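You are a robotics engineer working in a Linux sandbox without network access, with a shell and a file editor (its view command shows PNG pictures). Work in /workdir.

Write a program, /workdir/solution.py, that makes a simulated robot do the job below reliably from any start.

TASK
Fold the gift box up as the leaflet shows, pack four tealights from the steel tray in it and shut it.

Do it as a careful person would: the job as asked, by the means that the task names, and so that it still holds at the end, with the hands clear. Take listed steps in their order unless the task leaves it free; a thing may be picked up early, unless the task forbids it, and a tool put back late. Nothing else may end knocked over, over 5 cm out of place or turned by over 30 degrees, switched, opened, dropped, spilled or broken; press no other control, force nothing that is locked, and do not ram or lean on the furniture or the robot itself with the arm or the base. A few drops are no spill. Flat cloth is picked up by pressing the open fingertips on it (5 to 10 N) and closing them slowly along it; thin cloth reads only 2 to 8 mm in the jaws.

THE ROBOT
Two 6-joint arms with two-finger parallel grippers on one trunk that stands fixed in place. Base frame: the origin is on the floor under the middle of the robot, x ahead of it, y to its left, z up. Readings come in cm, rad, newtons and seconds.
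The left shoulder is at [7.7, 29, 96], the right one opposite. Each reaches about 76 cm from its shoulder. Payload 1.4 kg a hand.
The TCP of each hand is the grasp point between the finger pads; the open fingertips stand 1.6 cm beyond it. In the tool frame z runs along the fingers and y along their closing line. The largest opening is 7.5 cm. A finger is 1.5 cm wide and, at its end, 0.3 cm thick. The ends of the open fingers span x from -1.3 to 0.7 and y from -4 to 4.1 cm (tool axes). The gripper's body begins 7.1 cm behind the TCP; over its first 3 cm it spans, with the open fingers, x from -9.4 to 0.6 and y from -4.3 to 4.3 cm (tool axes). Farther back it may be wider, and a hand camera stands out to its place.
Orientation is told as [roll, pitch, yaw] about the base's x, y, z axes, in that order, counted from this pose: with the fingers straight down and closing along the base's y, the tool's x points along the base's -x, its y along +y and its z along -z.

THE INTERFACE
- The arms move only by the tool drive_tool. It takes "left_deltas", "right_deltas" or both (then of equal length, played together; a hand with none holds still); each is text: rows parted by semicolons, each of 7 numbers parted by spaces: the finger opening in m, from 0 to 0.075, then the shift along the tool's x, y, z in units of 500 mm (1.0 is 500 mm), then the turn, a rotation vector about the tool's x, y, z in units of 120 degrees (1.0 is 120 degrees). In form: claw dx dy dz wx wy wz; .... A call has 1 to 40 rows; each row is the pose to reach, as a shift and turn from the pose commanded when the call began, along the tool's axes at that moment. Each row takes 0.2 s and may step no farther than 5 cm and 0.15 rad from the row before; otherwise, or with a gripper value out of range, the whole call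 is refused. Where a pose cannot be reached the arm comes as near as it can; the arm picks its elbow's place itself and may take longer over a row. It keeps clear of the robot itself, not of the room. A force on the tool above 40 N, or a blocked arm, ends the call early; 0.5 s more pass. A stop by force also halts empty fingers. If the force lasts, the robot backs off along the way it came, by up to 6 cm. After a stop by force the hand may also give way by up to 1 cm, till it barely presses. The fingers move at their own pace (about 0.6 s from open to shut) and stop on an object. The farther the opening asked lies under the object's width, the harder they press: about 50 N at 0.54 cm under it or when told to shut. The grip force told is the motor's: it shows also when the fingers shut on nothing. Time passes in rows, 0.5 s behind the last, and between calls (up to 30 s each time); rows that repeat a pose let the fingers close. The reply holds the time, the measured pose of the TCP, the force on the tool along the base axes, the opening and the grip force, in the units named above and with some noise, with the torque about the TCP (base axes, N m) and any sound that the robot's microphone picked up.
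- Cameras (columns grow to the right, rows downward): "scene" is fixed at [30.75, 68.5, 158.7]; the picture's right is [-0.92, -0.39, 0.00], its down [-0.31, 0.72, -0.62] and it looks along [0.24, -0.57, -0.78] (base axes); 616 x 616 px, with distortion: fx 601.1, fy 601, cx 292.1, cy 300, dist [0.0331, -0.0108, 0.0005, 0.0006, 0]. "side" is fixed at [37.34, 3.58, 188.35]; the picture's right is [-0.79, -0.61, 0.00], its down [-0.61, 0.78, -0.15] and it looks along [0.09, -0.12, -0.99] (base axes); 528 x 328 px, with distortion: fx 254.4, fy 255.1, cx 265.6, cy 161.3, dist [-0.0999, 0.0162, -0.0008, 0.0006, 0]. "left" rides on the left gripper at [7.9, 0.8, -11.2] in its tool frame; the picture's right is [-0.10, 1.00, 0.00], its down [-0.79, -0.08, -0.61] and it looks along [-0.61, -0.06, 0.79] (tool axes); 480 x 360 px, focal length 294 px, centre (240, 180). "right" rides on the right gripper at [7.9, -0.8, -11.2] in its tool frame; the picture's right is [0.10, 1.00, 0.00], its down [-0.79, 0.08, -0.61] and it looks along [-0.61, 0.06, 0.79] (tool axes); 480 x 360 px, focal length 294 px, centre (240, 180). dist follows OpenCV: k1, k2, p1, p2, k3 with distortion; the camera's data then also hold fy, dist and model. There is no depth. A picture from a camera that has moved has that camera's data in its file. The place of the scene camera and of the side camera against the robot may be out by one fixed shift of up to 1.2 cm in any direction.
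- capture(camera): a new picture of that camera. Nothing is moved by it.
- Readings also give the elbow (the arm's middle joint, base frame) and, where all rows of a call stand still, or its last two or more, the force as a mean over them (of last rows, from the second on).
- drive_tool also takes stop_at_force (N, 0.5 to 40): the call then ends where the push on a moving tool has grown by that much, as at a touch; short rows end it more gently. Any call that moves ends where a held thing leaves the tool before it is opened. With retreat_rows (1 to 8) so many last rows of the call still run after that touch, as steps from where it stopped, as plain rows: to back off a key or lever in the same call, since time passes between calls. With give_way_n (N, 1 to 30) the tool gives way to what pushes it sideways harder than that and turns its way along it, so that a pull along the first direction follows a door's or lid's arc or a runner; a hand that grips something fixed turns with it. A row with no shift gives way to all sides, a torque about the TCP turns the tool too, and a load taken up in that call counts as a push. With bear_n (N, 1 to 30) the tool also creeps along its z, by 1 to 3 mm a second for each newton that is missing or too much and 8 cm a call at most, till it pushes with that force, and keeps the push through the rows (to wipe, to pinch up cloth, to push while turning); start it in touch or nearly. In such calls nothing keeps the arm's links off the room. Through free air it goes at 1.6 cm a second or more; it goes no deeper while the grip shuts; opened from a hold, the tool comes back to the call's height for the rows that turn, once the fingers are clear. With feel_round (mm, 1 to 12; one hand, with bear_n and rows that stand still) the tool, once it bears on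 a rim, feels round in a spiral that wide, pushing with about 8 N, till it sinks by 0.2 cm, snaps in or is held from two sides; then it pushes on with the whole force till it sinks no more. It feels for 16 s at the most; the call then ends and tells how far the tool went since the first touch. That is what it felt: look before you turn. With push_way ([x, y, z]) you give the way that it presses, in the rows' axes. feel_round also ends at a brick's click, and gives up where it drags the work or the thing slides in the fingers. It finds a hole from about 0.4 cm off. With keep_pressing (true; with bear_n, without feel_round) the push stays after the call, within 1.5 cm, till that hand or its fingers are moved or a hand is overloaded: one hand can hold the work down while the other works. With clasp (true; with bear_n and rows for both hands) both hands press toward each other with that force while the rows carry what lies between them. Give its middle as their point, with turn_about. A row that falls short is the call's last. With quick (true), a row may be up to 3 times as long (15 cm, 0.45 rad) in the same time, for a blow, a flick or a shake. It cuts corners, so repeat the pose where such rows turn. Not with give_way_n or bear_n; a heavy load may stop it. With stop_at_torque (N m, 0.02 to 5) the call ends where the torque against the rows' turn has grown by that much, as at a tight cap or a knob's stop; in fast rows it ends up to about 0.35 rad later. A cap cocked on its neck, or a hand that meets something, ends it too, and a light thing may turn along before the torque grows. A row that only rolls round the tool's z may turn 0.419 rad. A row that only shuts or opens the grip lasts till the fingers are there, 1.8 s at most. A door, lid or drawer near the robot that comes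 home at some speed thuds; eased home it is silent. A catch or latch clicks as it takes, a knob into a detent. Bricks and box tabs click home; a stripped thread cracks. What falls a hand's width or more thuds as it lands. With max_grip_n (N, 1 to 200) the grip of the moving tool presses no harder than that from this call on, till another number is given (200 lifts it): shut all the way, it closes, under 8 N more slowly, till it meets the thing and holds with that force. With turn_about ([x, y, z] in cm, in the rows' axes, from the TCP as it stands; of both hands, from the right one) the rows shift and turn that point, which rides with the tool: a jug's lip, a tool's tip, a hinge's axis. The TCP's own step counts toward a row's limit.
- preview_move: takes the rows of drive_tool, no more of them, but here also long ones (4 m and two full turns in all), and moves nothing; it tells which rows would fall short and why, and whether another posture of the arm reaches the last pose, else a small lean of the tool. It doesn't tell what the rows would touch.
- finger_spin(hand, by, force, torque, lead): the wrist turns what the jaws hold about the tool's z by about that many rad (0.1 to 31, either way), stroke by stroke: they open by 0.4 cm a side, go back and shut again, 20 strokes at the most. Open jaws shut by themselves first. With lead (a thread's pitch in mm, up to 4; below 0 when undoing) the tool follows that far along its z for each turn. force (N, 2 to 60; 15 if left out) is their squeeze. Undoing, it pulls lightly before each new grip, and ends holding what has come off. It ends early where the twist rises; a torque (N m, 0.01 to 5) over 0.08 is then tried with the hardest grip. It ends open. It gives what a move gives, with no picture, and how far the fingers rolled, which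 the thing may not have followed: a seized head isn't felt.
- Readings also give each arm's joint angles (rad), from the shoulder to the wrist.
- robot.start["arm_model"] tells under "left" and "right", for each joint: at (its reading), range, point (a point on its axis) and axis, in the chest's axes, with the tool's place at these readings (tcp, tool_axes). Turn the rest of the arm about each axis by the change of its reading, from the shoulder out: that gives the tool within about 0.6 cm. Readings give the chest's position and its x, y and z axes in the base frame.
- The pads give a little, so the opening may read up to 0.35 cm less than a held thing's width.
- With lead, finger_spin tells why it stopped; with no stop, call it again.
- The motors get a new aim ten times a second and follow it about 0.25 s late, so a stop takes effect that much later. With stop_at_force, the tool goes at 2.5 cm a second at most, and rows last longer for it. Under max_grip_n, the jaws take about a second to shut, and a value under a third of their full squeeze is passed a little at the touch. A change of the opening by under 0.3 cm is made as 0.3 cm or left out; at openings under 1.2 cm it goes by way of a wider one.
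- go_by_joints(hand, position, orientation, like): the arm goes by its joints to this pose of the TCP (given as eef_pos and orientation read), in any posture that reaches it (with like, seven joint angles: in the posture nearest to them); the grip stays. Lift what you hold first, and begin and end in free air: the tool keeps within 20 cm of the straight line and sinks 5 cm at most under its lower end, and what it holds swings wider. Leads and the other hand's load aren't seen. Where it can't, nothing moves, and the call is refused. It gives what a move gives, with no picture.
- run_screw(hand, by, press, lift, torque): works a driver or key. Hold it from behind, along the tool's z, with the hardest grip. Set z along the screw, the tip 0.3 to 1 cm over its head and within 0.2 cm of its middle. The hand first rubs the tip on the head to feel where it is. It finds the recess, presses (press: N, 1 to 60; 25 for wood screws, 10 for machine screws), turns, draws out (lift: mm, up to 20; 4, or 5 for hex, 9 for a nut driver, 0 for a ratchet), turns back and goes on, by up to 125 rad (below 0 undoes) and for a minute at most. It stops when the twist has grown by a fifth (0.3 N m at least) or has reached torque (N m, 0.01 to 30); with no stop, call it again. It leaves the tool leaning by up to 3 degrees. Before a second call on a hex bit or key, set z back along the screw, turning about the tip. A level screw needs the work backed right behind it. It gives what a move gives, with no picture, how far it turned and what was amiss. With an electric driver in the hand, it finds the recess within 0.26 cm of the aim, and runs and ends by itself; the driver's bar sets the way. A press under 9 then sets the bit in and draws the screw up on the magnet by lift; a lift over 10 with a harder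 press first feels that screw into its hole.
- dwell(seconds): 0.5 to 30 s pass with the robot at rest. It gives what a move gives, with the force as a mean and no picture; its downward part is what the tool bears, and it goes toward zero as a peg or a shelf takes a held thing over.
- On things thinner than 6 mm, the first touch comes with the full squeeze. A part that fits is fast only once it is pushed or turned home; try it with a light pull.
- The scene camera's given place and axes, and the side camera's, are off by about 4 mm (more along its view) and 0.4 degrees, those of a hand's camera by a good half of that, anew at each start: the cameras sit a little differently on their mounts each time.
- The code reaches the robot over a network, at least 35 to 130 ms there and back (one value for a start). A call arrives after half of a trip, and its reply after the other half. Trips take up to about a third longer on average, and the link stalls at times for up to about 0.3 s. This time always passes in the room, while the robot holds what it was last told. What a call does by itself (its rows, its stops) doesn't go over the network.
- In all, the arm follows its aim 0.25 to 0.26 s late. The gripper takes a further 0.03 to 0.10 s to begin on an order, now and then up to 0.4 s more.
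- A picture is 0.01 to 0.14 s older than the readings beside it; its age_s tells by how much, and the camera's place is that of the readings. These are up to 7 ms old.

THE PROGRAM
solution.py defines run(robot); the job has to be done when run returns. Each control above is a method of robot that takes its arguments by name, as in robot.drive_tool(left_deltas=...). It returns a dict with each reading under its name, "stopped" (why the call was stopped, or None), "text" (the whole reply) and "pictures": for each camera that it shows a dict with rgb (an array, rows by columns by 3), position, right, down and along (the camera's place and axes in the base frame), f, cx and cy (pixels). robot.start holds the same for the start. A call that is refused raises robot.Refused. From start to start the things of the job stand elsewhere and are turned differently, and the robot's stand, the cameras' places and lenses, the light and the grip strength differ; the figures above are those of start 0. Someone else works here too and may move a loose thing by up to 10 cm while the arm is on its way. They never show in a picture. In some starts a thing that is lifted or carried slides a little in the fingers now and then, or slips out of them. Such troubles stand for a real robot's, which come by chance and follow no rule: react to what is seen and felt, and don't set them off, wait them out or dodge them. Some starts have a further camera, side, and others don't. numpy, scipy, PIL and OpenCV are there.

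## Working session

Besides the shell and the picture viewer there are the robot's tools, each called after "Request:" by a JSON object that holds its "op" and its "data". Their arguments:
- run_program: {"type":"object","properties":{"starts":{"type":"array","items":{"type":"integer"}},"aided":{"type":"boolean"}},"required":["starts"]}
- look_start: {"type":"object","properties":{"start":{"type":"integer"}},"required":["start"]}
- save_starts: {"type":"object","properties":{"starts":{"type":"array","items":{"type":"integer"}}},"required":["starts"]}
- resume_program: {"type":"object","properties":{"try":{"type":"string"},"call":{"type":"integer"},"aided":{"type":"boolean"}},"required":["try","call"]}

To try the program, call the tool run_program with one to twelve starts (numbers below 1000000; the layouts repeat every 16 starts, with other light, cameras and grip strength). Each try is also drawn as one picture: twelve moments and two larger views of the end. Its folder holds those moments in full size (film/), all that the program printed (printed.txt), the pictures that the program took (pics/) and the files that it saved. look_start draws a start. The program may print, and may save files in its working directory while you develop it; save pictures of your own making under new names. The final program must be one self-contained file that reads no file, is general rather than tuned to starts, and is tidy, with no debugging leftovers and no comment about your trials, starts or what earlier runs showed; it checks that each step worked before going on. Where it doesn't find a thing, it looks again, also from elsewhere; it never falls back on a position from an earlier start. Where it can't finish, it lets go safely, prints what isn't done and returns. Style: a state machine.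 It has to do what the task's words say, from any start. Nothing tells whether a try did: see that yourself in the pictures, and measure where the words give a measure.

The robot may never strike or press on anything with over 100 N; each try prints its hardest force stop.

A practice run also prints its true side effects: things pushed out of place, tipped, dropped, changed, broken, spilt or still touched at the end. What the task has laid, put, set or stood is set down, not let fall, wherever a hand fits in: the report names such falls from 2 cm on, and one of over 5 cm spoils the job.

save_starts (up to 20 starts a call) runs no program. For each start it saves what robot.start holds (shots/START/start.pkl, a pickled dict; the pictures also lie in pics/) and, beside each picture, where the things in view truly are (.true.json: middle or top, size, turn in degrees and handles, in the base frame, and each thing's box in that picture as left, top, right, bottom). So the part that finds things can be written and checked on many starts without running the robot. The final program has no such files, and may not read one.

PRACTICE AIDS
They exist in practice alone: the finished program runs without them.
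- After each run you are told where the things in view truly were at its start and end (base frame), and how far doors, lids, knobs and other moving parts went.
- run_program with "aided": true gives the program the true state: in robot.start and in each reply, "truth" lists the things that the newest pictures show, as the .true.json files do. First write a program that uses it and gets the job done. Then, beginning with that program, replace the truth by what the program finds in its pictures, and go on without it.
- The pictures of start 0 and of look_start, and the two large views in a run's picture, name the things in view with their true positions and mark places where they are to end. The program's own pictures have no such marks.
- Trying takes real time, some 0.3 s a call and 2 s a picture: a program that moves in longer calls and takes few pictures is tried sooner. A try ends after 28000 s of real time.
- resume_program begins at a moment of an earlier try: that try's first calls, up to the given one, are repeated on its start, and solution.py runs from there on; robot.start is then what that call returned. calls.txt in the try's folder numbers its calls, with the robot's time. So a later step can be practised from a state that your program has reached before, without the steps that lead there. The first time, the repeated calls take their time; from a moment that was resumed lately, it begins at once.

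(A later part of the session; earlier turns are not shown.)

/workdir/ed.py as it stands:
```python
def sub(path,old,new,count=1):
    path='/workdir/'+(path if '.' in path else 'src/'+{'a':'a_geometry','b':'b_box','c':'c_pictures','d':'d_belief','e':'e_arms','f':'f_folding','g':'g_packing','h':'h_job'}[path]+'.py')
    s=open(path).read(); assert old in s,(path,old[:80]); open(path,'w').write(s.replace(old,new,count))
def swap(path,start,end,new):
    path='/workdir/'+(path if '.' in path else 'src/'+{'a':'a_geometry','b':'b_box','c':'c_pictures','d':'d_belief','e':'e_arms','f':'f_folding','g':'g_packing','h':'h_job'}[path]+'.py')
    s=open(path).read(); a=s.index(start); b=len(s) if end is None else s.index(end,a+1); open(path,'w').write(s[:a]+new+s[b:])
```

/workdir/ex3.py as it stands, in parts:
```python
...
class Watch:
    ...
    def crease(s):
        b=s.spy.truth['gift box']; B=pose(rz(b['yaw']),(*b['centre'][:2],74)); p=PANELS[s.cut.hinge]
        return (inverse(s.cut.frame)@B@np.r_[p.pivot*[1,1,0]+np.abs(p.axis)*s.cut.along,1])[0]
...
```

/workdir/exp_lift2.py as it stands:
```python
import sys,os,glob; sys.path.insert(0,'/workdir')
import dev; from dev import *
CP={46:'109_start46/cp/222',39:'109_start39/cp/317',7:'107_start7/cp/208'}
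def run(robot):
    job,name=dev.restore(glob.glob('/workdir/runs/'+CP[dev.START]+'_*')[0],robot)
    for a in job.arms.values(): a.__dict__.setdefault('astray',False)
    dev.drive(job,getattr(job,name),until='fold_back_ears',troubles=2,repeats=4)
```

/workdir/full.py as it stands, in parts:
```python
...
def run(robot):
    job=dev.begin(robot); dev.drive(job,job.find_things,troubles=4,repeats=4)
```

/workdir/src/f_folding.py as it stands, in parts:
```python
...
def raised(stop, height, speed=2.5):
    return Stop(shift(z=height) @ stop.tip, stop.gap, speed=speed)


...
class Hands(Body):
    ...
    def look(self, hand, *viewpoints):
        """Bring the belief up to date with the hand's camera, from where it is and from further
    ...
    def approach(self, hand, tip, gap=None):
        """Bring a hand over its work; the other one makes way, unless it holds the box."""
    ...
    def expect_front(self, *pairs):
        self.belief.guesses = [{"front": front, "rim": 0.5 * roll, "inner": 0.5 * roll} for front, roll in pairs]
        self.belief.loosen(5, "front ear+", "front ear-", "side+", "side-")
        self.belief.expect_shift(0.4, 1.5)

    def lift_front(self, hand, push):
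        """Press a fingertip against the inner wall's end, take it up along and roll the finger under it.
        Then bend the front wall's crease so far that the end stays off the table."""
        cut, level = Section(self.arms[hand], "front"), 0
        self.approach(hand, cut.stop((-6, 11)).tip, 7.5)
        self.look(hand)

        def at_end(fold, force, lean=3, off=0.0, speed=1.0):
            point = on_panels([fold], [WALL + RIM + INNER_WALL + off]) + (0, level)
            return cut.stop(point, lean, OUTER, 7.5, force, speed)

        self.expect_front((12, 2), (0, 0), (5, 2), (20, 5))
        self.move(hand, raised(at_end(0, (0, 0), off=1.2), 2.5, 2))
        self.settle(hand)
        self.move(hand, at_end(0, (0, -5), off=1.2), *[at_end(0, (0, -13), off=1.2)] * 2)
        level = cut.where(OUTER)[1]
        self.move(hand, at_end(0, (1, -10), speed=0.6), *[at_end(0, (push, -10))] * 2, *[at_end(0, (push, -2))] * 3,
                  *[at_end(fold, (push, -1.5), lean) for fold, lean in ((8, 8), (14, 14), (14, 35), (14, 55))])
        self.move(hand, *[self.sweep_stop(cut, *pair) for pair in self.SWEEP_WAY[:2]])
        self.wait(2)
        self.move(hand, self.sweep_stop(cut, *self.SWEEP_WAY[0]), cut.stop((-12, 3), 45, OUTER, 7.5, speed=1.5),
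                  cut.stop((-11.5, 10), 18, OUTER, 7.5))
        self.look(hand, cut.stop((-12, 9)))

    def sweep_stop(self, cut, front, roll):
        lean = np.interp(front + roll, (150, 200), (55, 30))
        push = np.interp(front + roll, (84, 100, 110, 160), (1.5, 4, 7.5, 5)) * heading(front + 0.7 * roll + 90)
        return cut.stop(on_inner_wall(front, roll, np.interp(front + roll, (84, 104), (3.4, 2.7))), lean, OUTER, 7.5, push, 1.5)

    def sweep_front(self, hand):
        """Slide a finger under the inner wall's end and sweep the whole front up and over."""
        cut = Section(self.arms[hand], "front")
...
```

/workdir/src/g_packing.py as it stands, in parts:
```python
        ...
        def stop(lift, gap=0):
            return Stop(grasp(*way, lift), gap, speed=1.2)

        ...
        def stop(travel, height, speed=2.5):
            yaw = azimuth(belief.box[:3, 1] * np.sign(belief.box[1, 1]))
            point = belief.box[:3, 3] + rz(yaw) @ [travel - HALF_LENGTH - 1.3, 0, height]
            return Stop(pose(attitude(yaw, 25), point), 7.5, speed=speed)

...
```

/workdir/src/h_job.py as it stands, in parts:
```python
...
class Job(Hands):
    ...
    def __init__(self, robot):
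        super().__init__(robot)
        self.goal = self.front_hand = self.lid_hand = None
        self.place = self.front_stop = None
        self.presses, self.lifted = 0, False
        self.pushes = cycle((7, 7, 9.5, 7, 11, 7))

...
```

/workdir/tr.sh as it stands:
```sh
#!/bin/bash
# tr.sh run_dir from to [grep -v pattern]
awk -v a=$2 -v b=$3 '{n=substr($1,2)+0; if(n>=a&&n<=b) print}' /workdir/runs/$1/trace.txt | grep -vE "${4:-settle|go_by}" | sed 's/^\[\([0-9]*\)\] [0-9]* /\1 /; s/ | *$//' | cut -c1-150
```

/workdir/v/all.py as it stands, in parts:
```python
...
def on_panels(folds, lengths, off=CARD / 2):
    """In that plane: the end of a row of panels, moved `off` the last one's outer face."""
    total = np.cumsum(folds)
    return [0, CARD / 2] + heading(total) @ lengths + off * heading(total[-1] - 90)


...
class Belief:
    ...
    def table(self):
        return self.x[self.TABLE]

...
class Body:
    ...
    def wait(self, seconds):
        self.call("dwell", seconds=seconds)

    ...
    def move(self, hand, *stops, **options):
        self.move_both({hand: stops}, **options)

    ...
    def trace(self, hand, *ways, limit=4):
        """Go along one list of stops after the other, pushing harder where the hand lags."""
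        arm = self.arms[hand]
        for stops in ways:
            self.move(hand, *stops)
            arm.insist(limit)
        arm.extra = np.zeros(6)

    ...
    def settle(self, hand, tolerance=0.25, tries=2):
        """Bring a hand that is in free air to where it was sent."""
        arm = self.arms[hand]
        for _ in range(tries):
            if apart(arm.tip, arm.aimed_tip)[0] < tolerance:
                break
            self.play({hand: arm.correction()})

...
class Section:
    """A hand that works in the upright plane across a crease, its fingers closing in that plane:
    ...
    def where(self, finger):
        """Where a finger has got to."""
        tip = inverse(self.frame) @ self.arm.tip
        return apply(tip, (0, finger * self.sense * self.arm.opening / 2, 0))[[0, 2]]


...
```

```bash
cd /workdir && python - <<'EOF'
from ed import *
swap('f','    def lift_front(self, hand, push):','    def sweep_stop(','''    def lift_front(self, hand, push):
        """Press a fingertip against the inner wall's end, take it up along and let it down gently, which
        leaves it just off the table. Wedge the finger under it and bend the front wall's crease."""
        cut, level = Section(self.arms[hand], "front"), 0
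        self.approach(hand, cut.stop((-6, 11)).tip, 7.5)
        self.look(hand)

        def at_end(fold, lean, force, off=0.0, speed=1.0):
            point = on_panels([fold], [WALL + RIM + INNER_WALL + off]) + (0, level)
            return cut.stop(point, lean, OUTER, 7.5, force, speed)

        def slide_in(lean):
            return [at_end(0, lean, (1, -10), speed=0.6), *[at_end(0, lean, (push, -9))] * 2,
                    *[at_end(0, lean, (push, -2))] * 3]

        self.expect_front((14, 2), (0, 0), (5, 2), (22, 5))
        self.move(hand, raised(at_end(0, 3, (0, 0), 1.2), 2.5, 2))
        self.settle(hand)
        self.move(hand, at_end(0, 3, (0, -5), 1.2), *[at_end(0, 3, (0, -13), 1.2)] * 2)
        level = cut.where(OUTER)[1]
        self.move(hand, *slide_in(3), *[at_end(fold, 3 + fold / 3, (push, -1.5)) for fold in (8, 16, 22, 22)])
        self.move(hand, *[at_end(fold, 10, (force, -1.5), speed=0.5) for fold, force in ((14, 5), (7, 3), (3, 2))],
                  *[at_end(3, 10, (2, -1.5))] * 2, at_end(3, 10, (0, 0), 1.2), at_end(3, 42, (0, 0), 1.2))
        self.move(hand, *[at_end(0, 42, (0, -10), 1.2)] * 2, *slide_in(42), at_end(8, 55, (push, -1.5)))
        self.move(hand, *[self.sweep_stop(cut, *pair) for pair in self.SWEEP_WAY[:2]])
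        self.wait(2)
        self.move(hand, self.sweep_stop(cut, *self.SWEEP_WAY[0]), cut.stop((-12, 3), 45, OUTER, 7.5, speed=1.5),
                  cut.stop((-11.5, 10), 18, OUTER, 7.5))
        self.look(hand, cut.stop((-12, 9)))

''')
sub('h','cycle((7, 7, 9.5, 7, 11, 7))','cycle((7, 7, 9))')
EOF
cat src/g_packing.py; cp exp_lift2.py solution.py; sed -i "s/until='fold_back_ears'/until='roll_front_wall'/" solution.py
```

```text
    # -- the lid

    def back_angles(self):
        angles = self.belief.angles
        return angles["back"], angles["lid"]

    def expect_back(self, *pairs):
        self.belief.guesses = [{"back": back, "lid": lid} for back, lid in pairs]
        self.belief.expect_shift(0.6, 2)

    def lid_section(self, hand):
        return Section(self.arms[hand], "back", samples=[(-8, 0), (-8, 30), (3, 30)])

    def stop_front(self, hand):
        """Stand shut fingers before the front wall, so that the box cannot slide that way."""
        cut = Section(self.arms[hand], "front", samples=[(0, 18), (0, 35)])
        self.approach(hand, cut.stop((-3, 12), 10).tip, 0)
        self.look(hand)
        self.move(hand, cut.stop((-2.5, 8), 35), cut.stop((-2, 3), 35), cut.stop((-0.6, 3), 35, speed=1))
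        self.holding.add(hand)
        return cut

    def lift_by_wing(self, hand):
        """Start the back wall's crease, so that the lid's end stays off the table. The wing is taken
        near the lid's own crease, which then has the shorter lever and does not give first."""
        belief, arm, (back, lid) = self.belief, self.arms[hand], self.back_angles()
        other = next(a for a in self.arms.values() if a is not arm)
        taken = belief.arm_spheres(other.hand, other.joints)
        most = np.clip(85 - lid, 45, 58)

        def grasp(hinge, fin, lag, lift):
            """On a wing, with the back wall at `lift`; the hand lags behind the lid's turn."""
            side = side_of(hinge)
            wing = panel_poses(belief.box, {**belief.angles, "back": lift, "lid": lid})[hinge]
            point = apply(wing, (side * (PANELS["wing+"].pivot[0] + 1.9), 18.5, CARD / 2))
            turn = rx(lift + lid - lag * lift / most) @ ry(side * (90 - belief.angles[hinge])) @ attitude(fin)
            return pose(belief.box[:3, :3] @ turn, point)

        def cost(way):
            tips = [grasp(*way, lift) for lift in (back, most / 2, most)]
            room = clearance(belief.arm_spheres(hand, arm.solve(tips[-1])), taken)
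            return arm.awkwardness(*tips) + 0.03 * way[2] - 2 * min(room, 4)

        way = min(product(("wing+", "wing-"), (90, -90), (20, 32, 44)), key=cost)

        def stop(lift, gap=0):
            return Stop(grasp(*way, lift), gap, speed=1.2)

        self.approach(hand, backed_off(stop(back), 9).tip, 4)
        self.look(hand)
        self.expect_back((16, lid), (back, lid), (30, lid + 3), (0, lid + 20))
        self.move(hand, backed_off(stop(back, 4), 7), backed_off(stop(back, 4), 4), stop(back, 4))
        self.settle(hand)
        self.grip(hand, 0, 12)
        with suppress(Stopped):  # the other arm may bar the last of the way
            self.trace(hand, *[[stop(lift - 8), stop(lift)] for lift in np.linspace(back, most, 4)[1:]], limit=3)
        self.wait(3)
        self.move(hand, *[stop(lift) for lift in np.linspace(most, 26, 3)[1:]])
        self.grip(hand, 4, 12)
        self.move(hand, backed_off(stop(26, 4), 7))
        self.approach(hand, self.lid_section(hand).stop((-19, 19), 10).tip, 7.5)
        self.look(hand)

    def sweep_lid(self, hand):
        """Slide a finger under the lid's end and sweep the back wall upright."""
        cut = self.lid_section(hand)
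        self.approach(hand, cut.stop((-19, 19), 10).tip, 7.5)
        self.look(hand)
        back, lid = self.back_angles()
        x, z = on_lid(back, lid, LID)
        low = max(0.5, z - 2.5)
        self.expect_back((45, 10), (back, lid), (30, 5), (55, 20), (60, 40))
        self.move(hand, *[cut.stop(point, lean, OUTER, 7.5, speed=speed) for point, lean, speed in (
            ((x - 4, z + 7), 44, 3), ((x - 2.5, low), 50, 1.5), ((x + 2, low), 50, 1.5))])
        way = ((back + 10, 8, 50, 14.3), (max(back + 15, 35), 11, 50, 14), (55, 12, 50, 13.8),
               (75, 14, 48, 13.5), (88, 24, 45, 13.2), (90, 36, 42, 13))
        self.move(hand, *[cut.stop(on_lid(b, l, along), lean, OUTER, 7.5, 0.5 * heading(b + l + 90), 2)
                          for b, l, lean, along in way])
        self.wait(1.5)
        self.move(hand, cut.stop(on_lid(80, 22, 13), 45, OUTER, 7.5, speed=2),
                  cut.stop(on_lid(55, 15, 13.5), 48, OUTER, 7.5, speed=2),
                  cut.stop(on_lid(55, 15, 13.5) + [-11, 2], 50, OUTER, 7.5))
        self.look(hand)

    def close_lid(self, hand, front):
        """One hand, astride the back corner, brings the lid down. The other, which waits in the
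        section `front`, folds the flap in and stays at the rim as a shoehorn for it."""
        belief, helper, cut = self.belief, front.arm.hand, self.lid_section(hand)

        def astride(back, lid, push=0.0, speed=1.5, off=0.0):
            lean = np.interp(back + lid, (65, 90, 120, 157, 180), (50, 42, 38, 34, 14))
            inward = heading(back + lid + 90)
            off += CARD / 2 + 0.35 * max(0, inward @ [cos(lean), sin(lean)])
            point = on_lid(back, lid, np.interp(back + lid, (157, 180), (6.3, 6.9)), off)
            return cut.stop(point, lean, INNER, 7.5, push * inward, speed)

        def at_flap(lid, flap, offset, push=0.0, speed=1.2):
            x, z = on_panels([90, lid, flap], [WALL, LID, FLAP], 0)
            return front.stop(np.array([2 * HALF_LENGTH - x, z]) - offset, 18, force=(push, 0), speed=speed)

        def at_rim(x, z, push=0.0):
            return front.stop((x, z), 22, force=(push, 0), speed=0.8)

        back, lid = self.back_angles()
        upright = max(lid + 10, 25)
        self.parked.discard(hand)
        self.move(hand, cut.stop((-23, 15), 38, gap=7.5))
        self.expect_back((50, 50), (45, 15), (65, 55), (55, 30), (90, 90), (80, 75))
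        self.move(hand, astride(back, lid, speed=2.5, off=3), astride(back, lid, off=0.5),
                  astride((back + 90) / 2, (lid + upright) / 2, 1), astride(90, upright, 1))
        self.move(hand, *[astride(90, fold, 2) for fold in np.linspace(upright, 67, 4)[1:]])
        self.settle(hand)
        self.move(helper, front.stop((-3, 3), 35), front.stop((-4, 8.5), 18))
        self.settle(helper)
        belief.guesses = [{"lid": fold} for fold in (64, 54, 74)]
        belief.expect_angle("back", 90, 1)
        belief.loosen(3, "flap")
        self.look(helper)
        lid, flap = belief.angles["lid"], belief.angles["flap"]
        self.expect_back((90, 92), (50, 55), (80, 75), (65, 55), (90, 80), (45, 25))
        belief.expect_angle("flap", 70, 12)
        self.move(helper, at_flap(lid, flap, (1.3, 1.1)), at_flap(lid, flap, (0.3, 1.0), 1),
                  *[at_flap(lid, fold, (0.3, 1.0), 3) for fold in np.linspace(flap, 100, 4)[1:]])
        self.move_both({hand: [astride(90, 72, 4, 0.5)], helper: [at_flap(69, 103, (0.3, 1.0), 4, 0.8)]})
        self.move_both({hand: [astride(90, 79, 6, 0.5)], helper: [at_rim(1.3, 5.0, 4)]})
        self.move(hand, astride(90, 88, 13, 0.5))
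        self.wait(1)
        self.move_both({hand: [astride(90, 90, 10, 0.5)], helper: [at_rim(0.4, 6.0), at_rim(-2.5, 6.2)]})
        self.wait(1.5)
        self.move(hand, astride(90, 90), astride(90, 90, off=2.5),
                  cut.stop((-3, 14), 25, gap=7.5), cut.stop((-16, 22), 15, gap=7.5))
        self.move(helper, front.stop((-5, 12), 18))
        self.holding.discard(helper)
        self.look(helper)

    def push_box(self, hand, distance):
        """Push the shut box to the robot's left, with two fingers on its wall."""
        belief = self.belief

        def stop(travel, height, speed=2.5):
            yaw = azimuth(belief.box[:3, 1] * np.sign(belief.box[1, 1]))
            point = belief.box[:3, 3] + rz(yaw) @ [travel - HALF_LENGTH - 1.3, 0, height]
            return Stop(pose(attitude(yaw, 25), point), 7.5, speed=speed)

        self.approach(hand, stop(-3, 13).tip, 7.5)
        self.look(hand)
        goal = shift(*(stop(distance, 0).tip - stop(0, 0).tip)[:2, 3]) @ belief.box
        self.move(hand, stop(-2, 9), stop(-2, 2.8), stop(distance, 2.8, 1), stop(distance - 2, 2.8),
                  stop(distance - 3, 13))
        belief.expect_box(goal, 1.0, 4)
        self.look(hand)

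    # -- the tray and the tealights

    def tealights(self, view, height=None):
        self.belief.see_fingertips(view)
        height = self.belief.table + WAX if height is None else height
        return view.find_tealights(self.belief.camera(view)[0], height)

    def see_tray(self, hand):
        """Whether the tray shows in the hand's camera, near where it is believed to be."""
        view = self.view(hand)
        self.belief.see_fingertips(view)
        found = find_tray(view, self.belief.camera(view)[0], self.tray, self.belief.table)
        if found is not None:
            self.tray = found
        return found is not None

    def locate_tray(self, hand):
        """Look at the tray from above, if need be from several sides."""
        for aside in ((0, 0, 0), (0, 8, 0), (0, -8, 0), (-7, 0, 0)):
            self.approach(hand, self.arms[hand].viewpoint(self.tray[:3, 3] + aside, 40), 0)
            if self.see_tray(hand):
                return
        raise Failed("the tray is not to be seen")

    def slide_tray(self, hand, goal):
        """Take the tray by the middle of one side of its rim and slide it to a place."""
        arm, tray = self.arms[hand], self.tray
        grasps = [pose(rz(side)) @ pose(attitude(fin, lean), (TRAY_HALF - 0.3, 0, 0))
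                  for side, fin, lean in product((0, 90, 180, 270), (90, -90), (0, 15, 30))]
        grasp = min(grasps, key=lambda grasp: arm.awkwardness(tray @ grasp, goal @ grasp) + 3 * grasp[2, 2])
        self.approach(hand, tray @ grasp @ shift(3, 0, -15), 0)
        if not self.see_tray(hand) or apart(self.tray, tray)[0] > 3:
            raise Failed("the tray is not where it was")
        start = Stop(self.tray @ grasp, 4.5, speed=1)
        self.move(hand, backed_off(start, 8), backed_off(start, 3))
        self.settle(hand)
        self.move(hand, start, raised(start, -1.5, 1))
        level = shift(z=arm.tip[2, 3] + 0.2 - start.tip[2, 3])
        start, end = Stop(level @ start.tip, 4.5), Stop(level @ goal @ grasp, 0, speed=2)
        self.move(hand, start)
        self.grip(hand, 0)
        if not 0.07 < arm.opening < 0.9:
            raise Failed("the tray's rim is not between the fingers")
        if self.tray_home is None:
            self.tray_home = self.tray
        try:
            self.move(hand, end)
            self.settle(hand)
        finally:
            self.tray = inverse(level) @ arm.tip @ inverse(grasp)
        self.grip(hand, 3.5)
        self.move(hand, backed_off(Stop(end.tip), 10))

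    def holds_tealight(self, hand):
        arm = self.arms[hand]
        return arm.gap == 0 and 1.5 < arm.opening < 5.6 and arm.squeeze > 3

    def over(self, hand, point, height, gap, speed=2.5):
        point = np.r_[point[:2], self.belief.table + height]
        return Stop(self.arms[hand].reaching(point, 28), gap, speed=speed)

    def take_tealight(self, hand, light):
        """Go down on a tealight, looking at it twice on the way, and anew if it has been moved."""
        def before(distance, speed=2.5):
            tip = self.arms[hand].reaching(light - (0, 0, 1.2), 28, shift(-0.3), back=11)
            return Stop(tip @ shift(z=-distance), 6.5, speed=speed)

        looks = 0
        for _ in range(5):
            self.move(hand, before((11, 4.5)[looks], 3))
            seen = self.tealights(self.view(hand))
            if not seen:
                raise Failed("the tealight is not where it was")
            nearest = min(seen, key=lambda point: np.linalg.norm(point - light))
            looks, light = (looks + 1) * int(np.linalg.norm(nearest - light) < 2.5), nearest
            if looks == 2:
                break
        else:
            raise Failed("the tealight does not keep its place")
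        self.move(hand, before(3), before(0, 1.2))
        self.settle(hand)
        self.taken_from = light
        self.grip(hand, 0, 12)
        if not self.holds_tealight(hand):
            raise Failed("the fingers have missed the tealight")

    def set_tealight(self, hand, place):
        """Carry the tealight just over the walls and stand it at a place on the box's floor."""
        arm, belief = self.arms[hand], self.belief
        self.carry_tealight(hand, apply(belief.box, place))
        view = self.look(hand)
        offsets = [point - arm.tip[:3, 3] for point in self.tealights(view, arm.tip[2, 3] + 1.3)]
        offset = min(offsets + [np.full(3, 9.0)], key=np.linalg.norm)
        self.stand_tealight(hand, apply(belief.box, place) - offset * (np.linalg.norm(offset[:2]) < 2))

    def carry_tealight(self, hand, point):
        here = Stop(self.arms[hand].aimed_tip, 0)
        self.move(hand, raised(here, self.belief.table + 8 - here.tip[2, 3]), self.over(hand, point, 8, 0, 3),
                  through=False)

    def stand_tealight(self, hand, point):
        self.move(hand, self.over(hand, point, 6.8, 0), self.over(hand, point, 3.4, 0), through=False)
        self.settle(hand)
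        self.move(hand, self.over(hand, point, 0.4, 0, 1), through=False)
        if self.arms[hand].tip[2, 3] > self.belief.table + 2.6:
            raise Failed("something is under the tealight")
        self.grip(hand, 6.2)
        self.move(hand, self.over(hand, point, 11, 6.2))
```

Request:
{"op": "resume_program", "data": {"try": "runs/109_start46", "call": 222, "aided": true}}

```text
start 46: the program ran to its end; ended at 467 s after 44 calls; force stops 0; side effects: gift tray was pushed out of place; gift is still touched; picture: runs/116_start46/film.png
truly, at the start (base frame, cm): gift box middle [46.1, 42.2, 74.1], turned 170.0 degrees; tealight middle [47.8, -9.2, 75.4], turned 147.0 degrees; gift box inside top [46.1, 42.1, 74.3], turned 170.0 degrees; tealight middle [36.0, -12.3, 75.4], turned -153.0 degrees; tealight middle [42.8, -16.8, 75.4], turned -173.0 degrees; tealight middle [40.9, -4.8, 75.4], turned 167.0 degrees; gift box right back ear middle [33.9, 33.1, 74.1], turned to 0.0 degrees (shut 90.0, open 0.0); gift box back wall middle [44.3, 31.3, 74.1], turned to -0.0 degrees (shut 90.0, open 0.0); gift box right side middle [35.7, 44.0, 74.1], turned to 0.0 degrees (shut 90.0, open 0.0); gift box right lid wing middle [33.0, 22.2, 74.1], turned to 0.0 degrees (shut 90.0, open 0.0); gift box lid middle [42.5, 20.9, 74.1], turned to 0.0 degrees (shut 90.0, open 0.0); gift box left back ear middle [54.7, 29.6, 74.1], turned to 0.0 degrees (shut 90.0, open 0.0); gift box left side middle [56.6, 40.4, 74.1], turned to 0.0 degrees (shut 90.0, open 0.0); gift box right front ear middle [37.6, 55.1, 74.1], turned to -0.0 degrees (shut 90.0, open 0.0); gift box left lid wing middle [51.9, 19.0, 74.1], turned to 0.0 degrees (shut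 90.0, open 0.0); gift box front wall middle [48.0, 53.1, 74.1], turned to -0.0 degrees (shut 90.0, open 0.0)
truly, at the end (base frame, cm): gift box middle [40.9, 8.1, 74.1], turned 178.0 degrees; tealight middle [46.1, -35.1, 75.4], turned 179.0 degrees; gift box inside top [40.9, 7.9, 74.3], turned 178.0 degrees; tealight middle [37.8, -44.0, 75.4], turned -121.0 degrees; tealight middle [46.0, -44.1, 75.4], turned -141.0 degrees; tealight middle [37.9, -35.0, 75.4], turned -161.0 degrees; gift box back wall middle [40.6, -3.0, 74.2], turned to 0.0 degrees (shut 90.0, open 0.0); gift box right back ear middle [31.8, -2.6, 76.5], turned to -11.4 degrees (shut 90.0, open 0.0); gift box inner wall middle [41.3, 19.5, 80.9], turned to 1.5 degrees (shut 90.0, open 0.0); gift box right side middle [32.7, 8.4, 76.6], turned to 88.3 degrees (shut 90.0, open 0.0); gift box wall top middle [41.3, 19.8, 78.2], turned to 44.3 degrees (shut 90.0, open 0.0); gift box left back ear middle [49.4, -3.1, 76.5], turned to -12.2 degrees (shut 90.0, open 0.0); gift box left side middle [49.1, 7.9, 76.6], turned to 88.2 degrees (shut 90.0, open 0.0); gift box front wall middle [41.2, 18.3, 76.0], turned to 50.2 degrees (shut 90.0, open 0.0); gift box right front ear middle [35.9, 16.6, 76.6], turned to 90.0 degrees (shut 90.0, open 0.0); gift box left front ear middle [46.5, 16.3, 76.6], turned to 88.3 degrees (shut 90.0, open 0.0)
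truly, parts that move: gift box right back ear turns from 90 (shut) to 0 (open) degrees: 0 at the start, -11.4 to 0 on the way, -11.4 at the end; gift box back wall turns from 90 (shut) to 0 (open) degrees: -0 at the start, -0 to 0.4 on the way, 0 at the end; gift box right side turns from 90 (shut) to 0 (open) degrees: 0 at the start, 0 to 88.4 on the way, 88.3 at the end; gift box right lid wing turns from 90 (shut) to 0 (open) degrees: 0 at the start, 0 to 0.2 on the way, 0.2 at the end; gift box lid turns from 90 (shut) to 0 (open) degrees: 0 at the start, 0 to 0 on the way, -0 at the end; gift box left back ear turns from 90 (shut) to 0 (open) degrees: 0 at the start, -12.2 to 0 on the way, -12.2 at the end; gift box left side turns from 90 (shut) to 0 (open) degrees: 0 at the start, 0 to 88.3 on the way, 88.2 at the end; gift box right front ear turns from 90 (shut) to 0 (open) degrees: -0 at the start, -0 to 90.1 on the way, 90 at the end
```

```bash
cd /workdir && cat runs/116_start46/log.txt | cut -c1-160; grep lift_front runs/116_start46/trace.txt | cut -c1-160
```

```text
== raise_front_wall (call 222, t 405, real 0)
[227] lift_front le 96/87 x1 box 0.7 -0.7 1 z0.4 | s+=89~2(88) fe+=90~1(90) be+=-12~2(-11) s-=89~1(88) fe-=88~1(88) be-=-12~2(-12)
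[240] lift_front le 216/217 x4 box 0.5 -0.3 1 z0.4 | fr=16~2(18)
== raise_front_wall (call 240, t 436, real 44)
[244] sweep_front le 98/91 x1 box 0.4 -0.3 1 z0.3 |
[266] sweep_front le 178/207 x12 box 0.2 -0.3 1 z0.3 | fr=52~2(50) rim=23~6(44)* in=24~5(2)*
== raise_front_wall (call 266, t 467, real 87)
END roll_front_wall call 266 t 467 real 87 bk=0 fr=50 in=2 be-=-12 fe-=88 w-=0 s-=88 lid=-0 fl=0 be+=-11 fe+=90 w+=0 s+=88 rim=44 | 40.9 8.1 178
[226] 410 lift_front/approach l 0.1,-14.7,10.9 err 0.1,-0.1,-0.1 g7.5 N0 F5 | 
[228] 412 raise_front_wall/lift_front l 0.2,-16.3,2.9 err 0.2,-0.0,0.2 g7.5 N0 F2 | 
[229] 413 lift_front/settle l -0.3,-16.1,2.8 err -0.3,0.1,0.1 g7.5 N0 F3 | 
[230] 413 lift_front/settle l 0.3,-16.2,2.6 err 0.3,0.0,-0.1 g7.5 N0 F2 | 
[231] 415 raise_front_wall/lift_front l 0.8,-16.2,-0.8 err 0.8,0.1,-1.0 g7.5 N0 F6 | 
[232] 419 raise_front_wall/lift_front l 0.7,-14.3,3.1 err 0.7,0.1,-0.4 g7.5 N0 F7 | fr=9 in=8 rim=9
[233] 424 raise_front_wall/lift_front l -0.1,-17.6,1.8 err -0.1,-0.4,-0.3 g7.5 N0 F5 | fr=1 in=1 rim=1
[234] 427 raise_front_wall/lift_front l 0.1,-15.2,3.8 err 0.1,1.4,0.3 g7.5 N0 F5 | fr=10 in=4 rim=5
[235] 429 raise_front_wall/lift_front l 0.0,-13.2,8.6 err 0.0,0.4,0.1 g7.5 N0 F6 | fr=38 in=6 rim=7
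[236] 432 lift_front/wait dwell | 
[237] 434 raise_front_wall/lift_front l -0.1,-16.3,11.2 err -0.1,0.3,0.1 g7.5 N0 F3 | fr=18 in=1 rim=1
[239] 436 lift_front/look l 0.1,-20.4,9.4 err 0.1,0.3,0.4 g0.0 N41 F3 | 
```

```bash
cd /workdir && cat sm.py; sed -n '/== raise_first_side/,/== fold_front_ears/p' runs/109_start39/log.txt | cut -c1-170
```

```text
"""Short summary of runs: sm.py RUN [starts]"""
import sys,glob,re
for d in sorted(glob.glob('/workdir/runs/%s_start*'%sys.argv[1]),key=lambda d:int(d.split('start')[1])):
    if sys.argv[2:] and d.split('start')[1] not in sys.argv[2:]: continue
    line='## '+d.split('/')[-1]; said={}; state=None
    for l in open(d+'/log.txt'):
        l=l.strip()
        if l.startswith('=='):
            m=re.match(r'== (\w+) \(call (\d+)',l)
            if m[1]!=state and m[1] not in('find_things','move_tray_aside','make_room','check'): line+=' |%s@%s'%(m[1].replace('raise_','').replace('fold_','').replace('_wall','').replace('_side',''),m[2])
            state=m[1]
        elif l.startswith('TROUBLE'): line+=' !!'+re.sub(r'stopped in row (\d+) \(\w+ hand\): (.{0,30}).* in ',r'r\1 \2 in ',l[8:]).replace('the ','')[:100]
        elif l.startswith('END'): line+='\n  '+(' '.join(w for w in l.split() if '=' not in w or l.split()[1]!='None' or abs(float(w.split('=')[1])-90)>7.5))
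        elif l.startswith('[') and '|' in l and 'survey' not in l:
            a=[]; n=l.split(']')[0][1:]; deed=l.split()[1]
            for w in l.split('|')[1].split():
                m=re.match(r'(\S+)=(-?\d+)~\d+(?:\((-?\d+)(\??)\))?(\*?)',w); h,e=m[1],int(m[2]); t=None if m[3] is None or m[4] else int(m[3])
                old=said.get(h,(0,0))
                if h[:2] in('fe','be') and e<5 and (t is None or t<5) and abs(e-(t if t is not None else e))<15: continue
                if abs(e-old[0])<6 and (t is None or abs(t-old[1])<6): continue
                said[h]=(e,e if t is None else t); a.append('%s=%d'%(h,e)+('?' if t is None else '(%d)'%t if abs(t-e)>4 else ''))
            if a or 'LOST' in l: line+=' %s:%s%s'%(n,','.join(a),'LOST' if 'LOST' in l else '')
            elif deed in('kink_rim','fold_up') and ' x1 ' not in l: line+=' .'
        elif '!!' in l and 'held thing' not in l: line+=' %s!%s'%(l.split(']')[0][1:],'LEANT' if 'leant' in l else 'F' if 'force' in l else 'B' if 'blocked' in l else 'S' if 'short' in l else 'click' if 'click' in l else 'thud' if 'thud' in l else 'LEANT' if 'leant' in l else '?')
        elif l.startswith(('Traceback','ENOUGH')) or 'Error' in l: line+=' '+l[:80]
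    print(line)
== raise_first_side (call 28, t 30, real 30)
[32] fold_up le 248/166 x1 box 0.1 -0.3 0 z0.2 |
[36] fold_up le 361/252 x1 box -0.1 -0.0 1 z0.4 |
[44] fold_up le 369/255 x1 box -0.1 0.2 0 z0.5 |
[53] fold_up le 370/253 x1 box 0.1 0.3 1 z0.6 |
   [58] fold_up/nick !! ['stopped in row 16 (left hand): the held thing left the tool']
[64] fold_up le 355/250 x1 box 0.1 0.3 0 z0.6 | s+=7~2(6)
[74] fold_up le 388/254 x1 box 0.0 0.4 1 z0.7 | s+=20~2(22)
[80] fold_up le 385/251 x2 box 0.1 0.6 0 z0.8 |
[90] fold_up le 382/253 x1 box 0.0 0.6 1 z0.9 | s+=34~2(34)
[100] fold_up le 337/224 x1 box 0.3 0.6 -0 z0.9 | s+=72~1(73)
== raise_far_side (call 100, t 174, real 175)
[104] carry le 195/137 x1 box 0.2 0.5 -0 z0.9 |
[113] carry le 214/146 x1 box -0.1 0.4 0 z0.9 |
[116] fold_up le 280/193 x1 box -0.0 0.4 0 z0.8 |
[120] fold_up le 329/233 x1 box -0.0 0.3 1 z0.7 |
[129] fold_up le 341/243 x1 box 0.0 0.2 1 z0.7 |
[138] fold_up le 340/242 x1 box -0.0 0.1 1 z0.6 |
[147] fold_up le 321/234 x1 box -0.1 0.2 1 z0.6 | s-=5~2(4)
[151] carry le 199/137 x1 box -0.1 0.2 1 z0.6 |
[159] carry le 208/142 x1 box -0.1 0.3 0 z0.6 |
[162] fold_up le 278/187 x1 box -0.0 0.2 0 z0.6 |
[166] fold_up le 324/220 x1 box 0.1 0.2 1 z0.6 |
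[176] fold_up le 318/232 x1 box -0.1 0.1 0 z0.6 | s-=21~2(23)
[188] fold_up le 310/210 x1 box -0.1 0.1 1 z0.6 | s-=78~1(79)
[192] carry le 177/122 x1 box -0.0 -0.0 1 z0.6 |
[199] carry le 165/115 x1 box -0.1 0.1 1 z0.6 |
[202] fold_up le 263/184 x1 box -0.1 0.2 1 z0.6 |
[206] fold_up le 291/188 x1 box 0.0 0.1 1 z0.6 |
[216] fold_up le 328/231 x1 box 0.0 0.0 1 z0.6 | s-=88~1(88) fe-=-16~12(-12) be-=-12~1(-12)
== raise_near_side (call 216, t 376, real 369)
[220] carry le 217/155 x1 box -0.0 0.1 0 z0.6 |
[227] carry le 205/141 x1 box -0.1 -0.0 -0 z0.6 |
[230] fold_up le 198/145 x1 box -0.1 0.1 -0 z0.6 |
[234] fold_up le 273/189 x1 box -0.1 0.1 0 z0.6 |
[242] fold_up le 295/189 x1 box -0.2 0.2 1 z0.6 | s+=82~1(82) fe+=-16~12(-0)*
[252] fold_up le 369/253 x1 box -0.0 0.1 1 z0.5 | s+=89~1(88) fe+=-32~12(-12)* be+=-12~1(-12)
== fold_front_ears (call 252, t 462, real 450)
```

```bash
cd /workdir && sed -n '/== raise_wings/,/== raise_flap/p' runs/109_start45/log.txt | cut -c1-170; grep -h '!!' runs/109_start*/log.txt | grep -v click | cut -c1-170
```

```text
== raise_wings (call 430, t 680, real 764)
[434] carry ri 151/130 x1 box -0.0 0.2 0 z0.4 | fe+=100~4(90)*
[443] carry ri 171/144 x1 box -0.4 0.1 -0 z0.4 | fe+=100~5(90)*
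[447] fold_up le 178/164 x1 box 0.0 0.4 -1 z0.4 |
[451] fold_up le 284/213 x1 box 0.1 0.5 -0 z0.4 |
[460] fold_up le 273/207 x1 box -0.0 0.7 0 z0.4 |
[469] fold_up le 259/196 x1 box -0.1 0.8 0 z0.4 |
[476] fold_up le 272/206 x1 box -0.2 0.8 0 z0.4 |
[484] fold_up le 275/208 x1 box -0.0 0.7 0 z0.4 |
[492] fold_up le 278/211 x1 box -0.0 0.8 1 z0.4 |
[501] fold_up le 271/204 x1 box -0.3 0.8 0 z0.4 |
[511] fold_up le 274/196 x1 box -0.2 0.8 -0 z0.4 | w+=16~2(19)
[523] fold_up le 254/187 x1 box 0.1 0.7 0 z0.4 | w+=83~1(82)
TROUBLE Failed the wing+ does not stay up in raise_wings/fold_up
== raise_wings (call 525, t 858, real 935)
[528] fold_up le 162/156 x1 box 0.2 0.4 0 z0.4 |
[532] fold_up le 222/185 x1 box 0.0 0.6 0 z0.4 |
[541] fold_up le 249/187 x1 box -0.2 0.9 0 z0.4 | w+=96~1(97)
[546] carry ri 147/135 x1 box 0.1 0.7 1 z0.4 | fe+=100~7(90)*
[555] carry ri 160/142 x1 box -0.1 0.4 0 z0.4 | fe+=100~7(90)*
[559] fold_up le 139/130 x1 box 0.1 0.5 -0 z0.4 |
[563] fold_up le 250/233 x1 box 0.1 0.6 -0 z0.4 | fr=93~3(90?)
[573] fold_up le 259/237 x1 box -0.1 0.7 0 z0.4 | w-=19~2(20)
[583] fold_up le 218/238 x7 box -0.3 0.8 0 z0.4 | w-=68~2(67)
[591] fold_up le 240/233 x1 box 0.0 0.6 1 z0.4 | w-=97~1(97)
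== raise_flap (call 591, t 972, real 1050)
   [267] roll_front_wall/tuck_front !! ['stopped in row 2 (left hand): the held thing left the tool']
   [269] roll_front_wall/tuck_front !! ['stopped in row 2 (left hand): the held thing left the tool']
   [444] fold_up/nick !! ['stopped in row 19 (right hand): the held thing left the tool']
   [40] fold_up/nick !! ['stopped in row 19 (left hand): the held thing left the tool']
   [60] fold_up/scoop !! ['stopped in row 11 (left hand): the held thing left the tool']
   [62] fold_up/scoop !! ['stopped in row 13 (left hand): the held thing left the tool']
   [316] roll_front_wall/tuck_front !! ['stopped in row 2 (right hand): the held thing left the tool']
   [318] roll_front_wall/tuck_front !! ['stopped in row 2 (right hand): the held thing left the tool']
   [419] fold_up/scoop !! ['stopped in row 12 (left hand): the held thing left the tool']
   [521] fold_up/nick !! ['stopped in row 19 (left hand): the held thing left the tool']
   [41] fold_up/nick !! ['stopped in row 14 (left hand): the held thing left the tool']
   [53] fold_up/scoop !! ['stopped in row 11 (left hand): the held thing left the tool']
   [282] roll_front_wall/tuck_front !! ['stopped in row 2 (left hand): the held thing left the tool']
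   [287] roll_front_wall/tuck_front !! ['stopped in row 7 (left hand): the force on the tool passed its limit at 40 N (the readings are from after the stop)']
   [106] fold_up/nick !! ['stopped in row 17 (left hand): the held thing left the tool']
   [271] roll_front_wall/tuck_front !! ['stopped in row 2 (left hand): the held thing left the tool']
   [58] fold_up/nick !! ['stopped in row 16 (left hand): the held thing left the tool']
   [479] roll_front_wall/tuck_front !! ['stopped in row 2 (left hand): the held thing left the tool']
   [697] fold_up/scoop !! ['stopped in row 9 (right hand): the held thing left the tool']
   [740] set_tealight/carry_tealight !! ['stopped in row 7 (right hand): the held thing left the tool']
   [774] set_tealight/carry_tealight !! ['stopped in row 6 (right hand): the held thing left the tool']
   [97] fold_up/nick !! ['stopped in row 14 (left hand): the force on the tool passed its limit at 40 N (the readings are from after the stop)']
   [334] roll_front_wall/tuck_front !! ['stopped in row 2 (left hand): the held thing left the tool']
   [336] roll_front_wall/tuck_front !! ['stopped in row 2 (left hand): the held thing left the tool']
   [59] fold_up/scoop !! ['stopped in row 6 (left hand): the held thing left the tool']
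   [72] fold_up/scoop !! ['stopped in row 11 (left hand): the held thing left the tool']
   [74] fold_up/scoop !! ['stopped in row 12 (left hand): the held thing left the tool']
   [113] fold_up/nick !! ['stopped in row 14 (left hand): the held thing left the tool']
   [336] roll_front_wall/tuck_front !! ['stopped in row 2 (left hand): the held thing left the tool']
   [338] roll_front_wall/tuck_front !! ['stopped in row 2 (left hand): the held thing left the tool']
   [42] fold_up/nick !! ['stopped in row 15 (left hand): the held thing left the tool']
   [91] fold_up/nick !! ['stopped in row 14 (left hand): the held thing left the tool']
   [317] roll_front_wall/tuck_front !! ['stopped in row 2 (left hand): the held thing left the tool']
   [483] fold_up/scoop !! ['stopped in row 10 (right hand): the held thing left the tool']
   [80] fold_up/nick !! ['stopped in row 14 (left hand): the held thing left the tool']
   [365] roll_front_wall/tuck_front !! ['stopped in row 2 (right hand): the held thing left the tool']
   [89] fold_up/nick !! ['stopped in row 15 (left hand): the held thing left the tool']
   [101] fold_up/scoop !! ['stopped in row 11 (left hand): the held thing left the tool']
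   [102] fold_up/scoop !! ['stopped in row 1 (left hand): the held thing left the tool']
   [65] fold_up/scoop !! ['stopped in row 12 (left hand): the held thing left the tool']
   [330] roll_front_wall/tuck_front !! ['stopped in row 2 (left hand): the held thing left the tool']
   [469] fold_up/nick !! ['stopped in row 10 (right hand): the held thing left the tool']
```

```bash
cd /workdir && ./tr.sh 109_start45 452 512 "look|approach|settle" | cut -c1-130; echo; ./tr.sh 109_start39 36 75 "look|approach|settle" | cut -c1-130
```

```text
452 nick l 8.2,22.4,1.4 err -0.3,-0.1,0.1 g7.5 N0 F2
455 nick l 9.2,22.5,-0.5 err -0.2,-0.0,-0.4 g4.0 N1 F15 |  | 38.4 -5.1 0
456 nick l 7.8,23.2,0.8 err -0.9,0.7,-0.2 g3.2 N0 F29 |  | 38.5 -5.1 0
457 nick/release l 3.7,22.7,8.3 err -0.6,0.2,-0.2 g7.5 N0 F2 |  | 38.5 -5.4 0
461 nick l 8.5,22.5,2.0 err -0.2,-0.0,0.1 g7.5 N0 F2
464 nick l 9.3,22.5,-0.5 err -0.1,0.0,-0.4 g4.1 N6 F14 |  | 38.4 -5.5 1
465 nick l 7.7,23.3,0.9 err -1.1,0.8,-0.2 g3.3 N0 F29
466 nick/release l 4.3,22.6,8.4 err -0.0,0.1,-0.1 g7.5 N0 F5 |  | 38.2 -5.6 0
470 nick l 8.6,22.5,2.0 err -0.2,0.0,0.1 g7.5 N0 F3
471 nick l 9.3,22.5,-0.5 err -0.1,0.0,-0.4 g4.0 N3 F12 |  | 38.1 -5.6 0
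472 nick l 7.9,23.3,1.0 err -0.9,0.8,-0.1 g3.3 N0 F28 |  | 38.1 -5.6 1
473 nick/release l 4.0,22.7,8.4 err -0.3,0.2,-0.1 g7.3 N0 F5 |  | 38.1 -5.9 0
477 nick l 8.5,22.6,1.8 err -0.2,0.1,0.0 g7.5 N0 F3
479 nick l 9.4,22.5,-0.5 err -0.0,-0.0,-0.4 g4.2 N7 F13 |  | 37.9 -6.0 1
480 nick l 7.9,23.3,1.1 err -0.9,0.8,-0.0 g3.3 N0 F28
481 nick/release l 3.8,22.7,8.1 err -0.6,0.2,-0.4 g7.5 N0 F5 |  | 37.8 -6.1 0
485 nick l 8.4,22.6,1.9 err -0.3,0.1,0.1 g7.5 N0 F3
487 nick l 9.4,22.6,-0.5 err -0.1,0.1,-0.4 g4.1 N5 F13 |  | 37.7 -6.2 1
488 nick l 7.7,23.3,1.1 err -1.1,0.8,0.0 g3.3 N0 F30
489 nick/release l 3.9,22.7,8.2 err -0.4,0.2,-0.3 g7.5 N0 F4 |  | 37.6 -6.4 0
493 nick l 8.4,22.6,1.9 err -0.3,0.1,-0.0 g7.5 N0 F2
496 nick l 9.3,22.6,-0.4 err -0.1,0.1,-0.4 g4.1 N6 F14 |  | 37.5 -6.5 1
497 nick l 7.8,23.4,1.1 err -1.0,0.9,0.0 g3.4 N0 F29
498 nick/release l 4.3,22.5,8.6 err -0.1,0.0,0.1 g7.5 N0 F4 |  | 37.5 -6.7 1
502 nick l 8.3,22.7,1.8 err -0.3,0.2,0.1 g7.5 N0 F2
505 nick l 9.3,22.6,-0.4 err -0.1,0.1,-0.3 g4.0 N2 F14 |  | 37.3 -6.9 2
506 nick l 7.8,23.4,1.4 err -1.0,0.9,0.2 g3.6 N21 F30 | w+=49
507 nick/wait dwell
508 nick/release l 4.3,22.6,8.2 err -0.1,0.1,-0.3 g7.3 N0 F4 | w+=19 | 37.3 -7.1 2
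512 scoop l 8.8,22.9,1.6 err -0.9,0.4,-0.5 g5.9 N0 F7

37 nick l 9.6,-0.0,1.2 err -0.2,-0.0,-0.1 g7.5 N0 F3
39 nick l 10.6,0.2,-0.4 err 0.3,0.2,-0.3 g4.8 N2 F10 |  | 43.4 22.6 178
40 nick l 9.8,-0.1,1.0 err -0.1,-0.1,-0.4 g4.0 N0 F17
41 nick/release l 4.1,0.5,8.3 err -0.7,0.5,-0.2 g7.3 N0 F6 |  | 42.9 22.9 178
45 nick l 9.7,0.3,1.7 err -0.2,0.3,-0.1 g7.5 N0 F3
48 nick l 10.6,0.4,-0.6 err 0.2,0.4,-0.5 g4.8 N3 F8 |  | 42.8 22.8 178
49 nick l 9.8,0.2,0.9 err -0.1,0.2,-0.3 g4.2 N0 F18
50 nick/release l 4.0,0.3,8.2 err -0.8,0.3,-0.3 g7.3 N0 F5 |  | 42.3 23.2 178
54 nick l 10.1,-0.0,1.3 err 0.2,-0.0,-0.3 g7.5 N0 F4
57 nick l 10.8,0.7,-0.8 err 0.5,0.7,-0.7 g4.7 N1 F5
58 nick l 10.6,0.6,0.7 err 0.4,0.6,-0.3 g4.0 N0 F6 | s+=4 | 42.2 23.2 179
59 nick l 10.0,0.5,0.6 err -0.1,0.5,-0.4 g3.9 N0 F19
60 nick/release l 3.8,0.1,8.1 err -1.0,0.1,-0.4 g7.3 N0 F3 | s+=6 | 41.7 23.7 178
65 nick l 10.5,-0.2,2.7 err 0.3,-0.2,-0.2 g7.5 N0 F3
68 nick l 11.0,0.2,-0.8 err 0.7,0.2,-0.7 g4.8 N2 F5 |  | 41.4 23.8 179
69 nick l 10.2,0.2,0.9 err -0.2,0.2,-0.0 g4.2 N15 F19 | s+=47
70 nick/wait dwell
71 nick/release l 4.1,0.3,8.5 err -0.8,0.3,0.0 g7.3 N0 F5 | s+=22 | 40.6 24.2 179
75 scoop l 10.6,-0.1,2.6 err 0.1,-0.1,-0.0 g6.6 N0 F4
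```

```bash
cd /workdir && cat > nk.py <<'EOF'
import sys,glob,re
for d in sorted(glob.glob('/workdir/runs/%s_start*'%sys.argv[1]),key=lambda d:int(d.split('start')[1])):
    out='';w=False;cur=0
    for l in open(d+'/trace.txt'):
        if 'nick/wait' in l: w=True
        if 'nick/release' in l:
            m=re.findall(r'(s[+-]|w[+-]|fl)=(\d+)',l); h=l.split()[3]
            out+=(h.upper()+'%s%s '%m[0] if m else 'Y ') if w else (h+('(%s)'%m[0][1] if m else '')); w=False
    print(d.split('/')[-1],out)
EOF
python nk.py 109; python nk.py 107; python nk.py 108
```

```text
109_start33 Ls+20 Ls-23 Rw-24 Rw+17 rRfl39 
109_start34 l(10)Ls+31 Rs-19 lLw+30 lllLw-25 Lfl24 
109_start36 Ls-23 Ls+19 Rw-24 Rw+22 Rfl24 
109_start37 Ls-20 Ls+22 Rw-24 Rw+24 Rfl24 
109_start39 lll(6)Ls+22 Ls+34 lll(4)Ls-23 Rw-24 r(4)Rw+20 Rfl23 
109_start40 Ls+14 Ls+26 lLs-27 Rw-24 Rw+16 Rw+30 Rfl23 Rfl40 
109_start41 Ls+15 ll(6)Ls-27 rrRw-16 Rw-36 Rw+18 
109_start42 
109_start44 l(7)Ls+21 l(6)Ls-27 rrrRw-25 Rw+16 Rw+29 Rfl23 
109_start45 Ls-17 l(6)Ls+27 llllllLw+19 Lw-20 Lfl23 
109_start46 Ls+20 lLs-26 
109_start47 lLw+1 Ls+28 Ls-23 rRw-29 rrrRw+24 Rfl23 
107_start0 lLs+11 Ls+20 llll(6)Ls-27 rRw-23 rRw+18 r(64)r(64)r(64)r(64)r(64)r(64)Rfl22 
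107_start7 Ls+23 Ls-22 
107_start13 Ls-18 l(6)Ls+28 lLw+24 Lw-20 l(67)Lfl24 
107_start15 Ls+17 l(6)Ls-27 Rw-24 rr(13)r(15)Rfl34 
107_start20 lLs-30 lLs+23 rrrRw-29 Rw+20 Rfl25 
107_start21 lLs-24 l(27)lllLs+21 Rw-24 Rw+23 r(74)r(74)Rfl23 r
107_start25 Ls+16 l(6)Ls-27 Rw-24 Rw+17 Rfl23 
107_start26 Ls+22 Ls-21 Rw-24 Rw+20 Rfl24 r(38)
107_start28 l(16)l(65)l(65)Ls-23 
107_start30 lll(23)l(17)l(6)lLs-27 Rw-23 Rw+18 r(64)r(64)r(64)r(64)r(64)r(64)r(64)Rfl23 
108_start15 
108_start21 
108_start28 l(6)l(21)
108_start30 lY Ls+24 Ls+40 
```

```bash
cd /workdir && sed -i 's/troubles=4,repeats=4/troubles=6,repeats=9/' full.py && cat full.py && cp full.py solution.py && python mock.py 3 2>&1 | tail -3
```

```text
import sys; sys.path.insert(0,'/workdir')
import dev
def run(robot):
    job=dev.begin(robot); dev.drive(job,job.find_things,troubles=6,repeats=9)
== layout 3 calls 605 pics 129 robot s 958 cpu 8 goal [37.7  6. ]
{'find_things': 4, 'move_tray_aside': 20, 'raise_first_side': 54, 'raise_far_side': 49, 'raise_near_side': 95, 'fold_front_ears': 105, 'raise_front_wall': 56, 'roll_front_wall': 116, 'fold_back_ears': 75, 'raise_wings': 135, 'raise_flap': 49, 'pack': 88, 'raise_lid': 56, 'shut_lid': 23, 'return_tray': 20, 'check': 3, 'finish': 3}
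```

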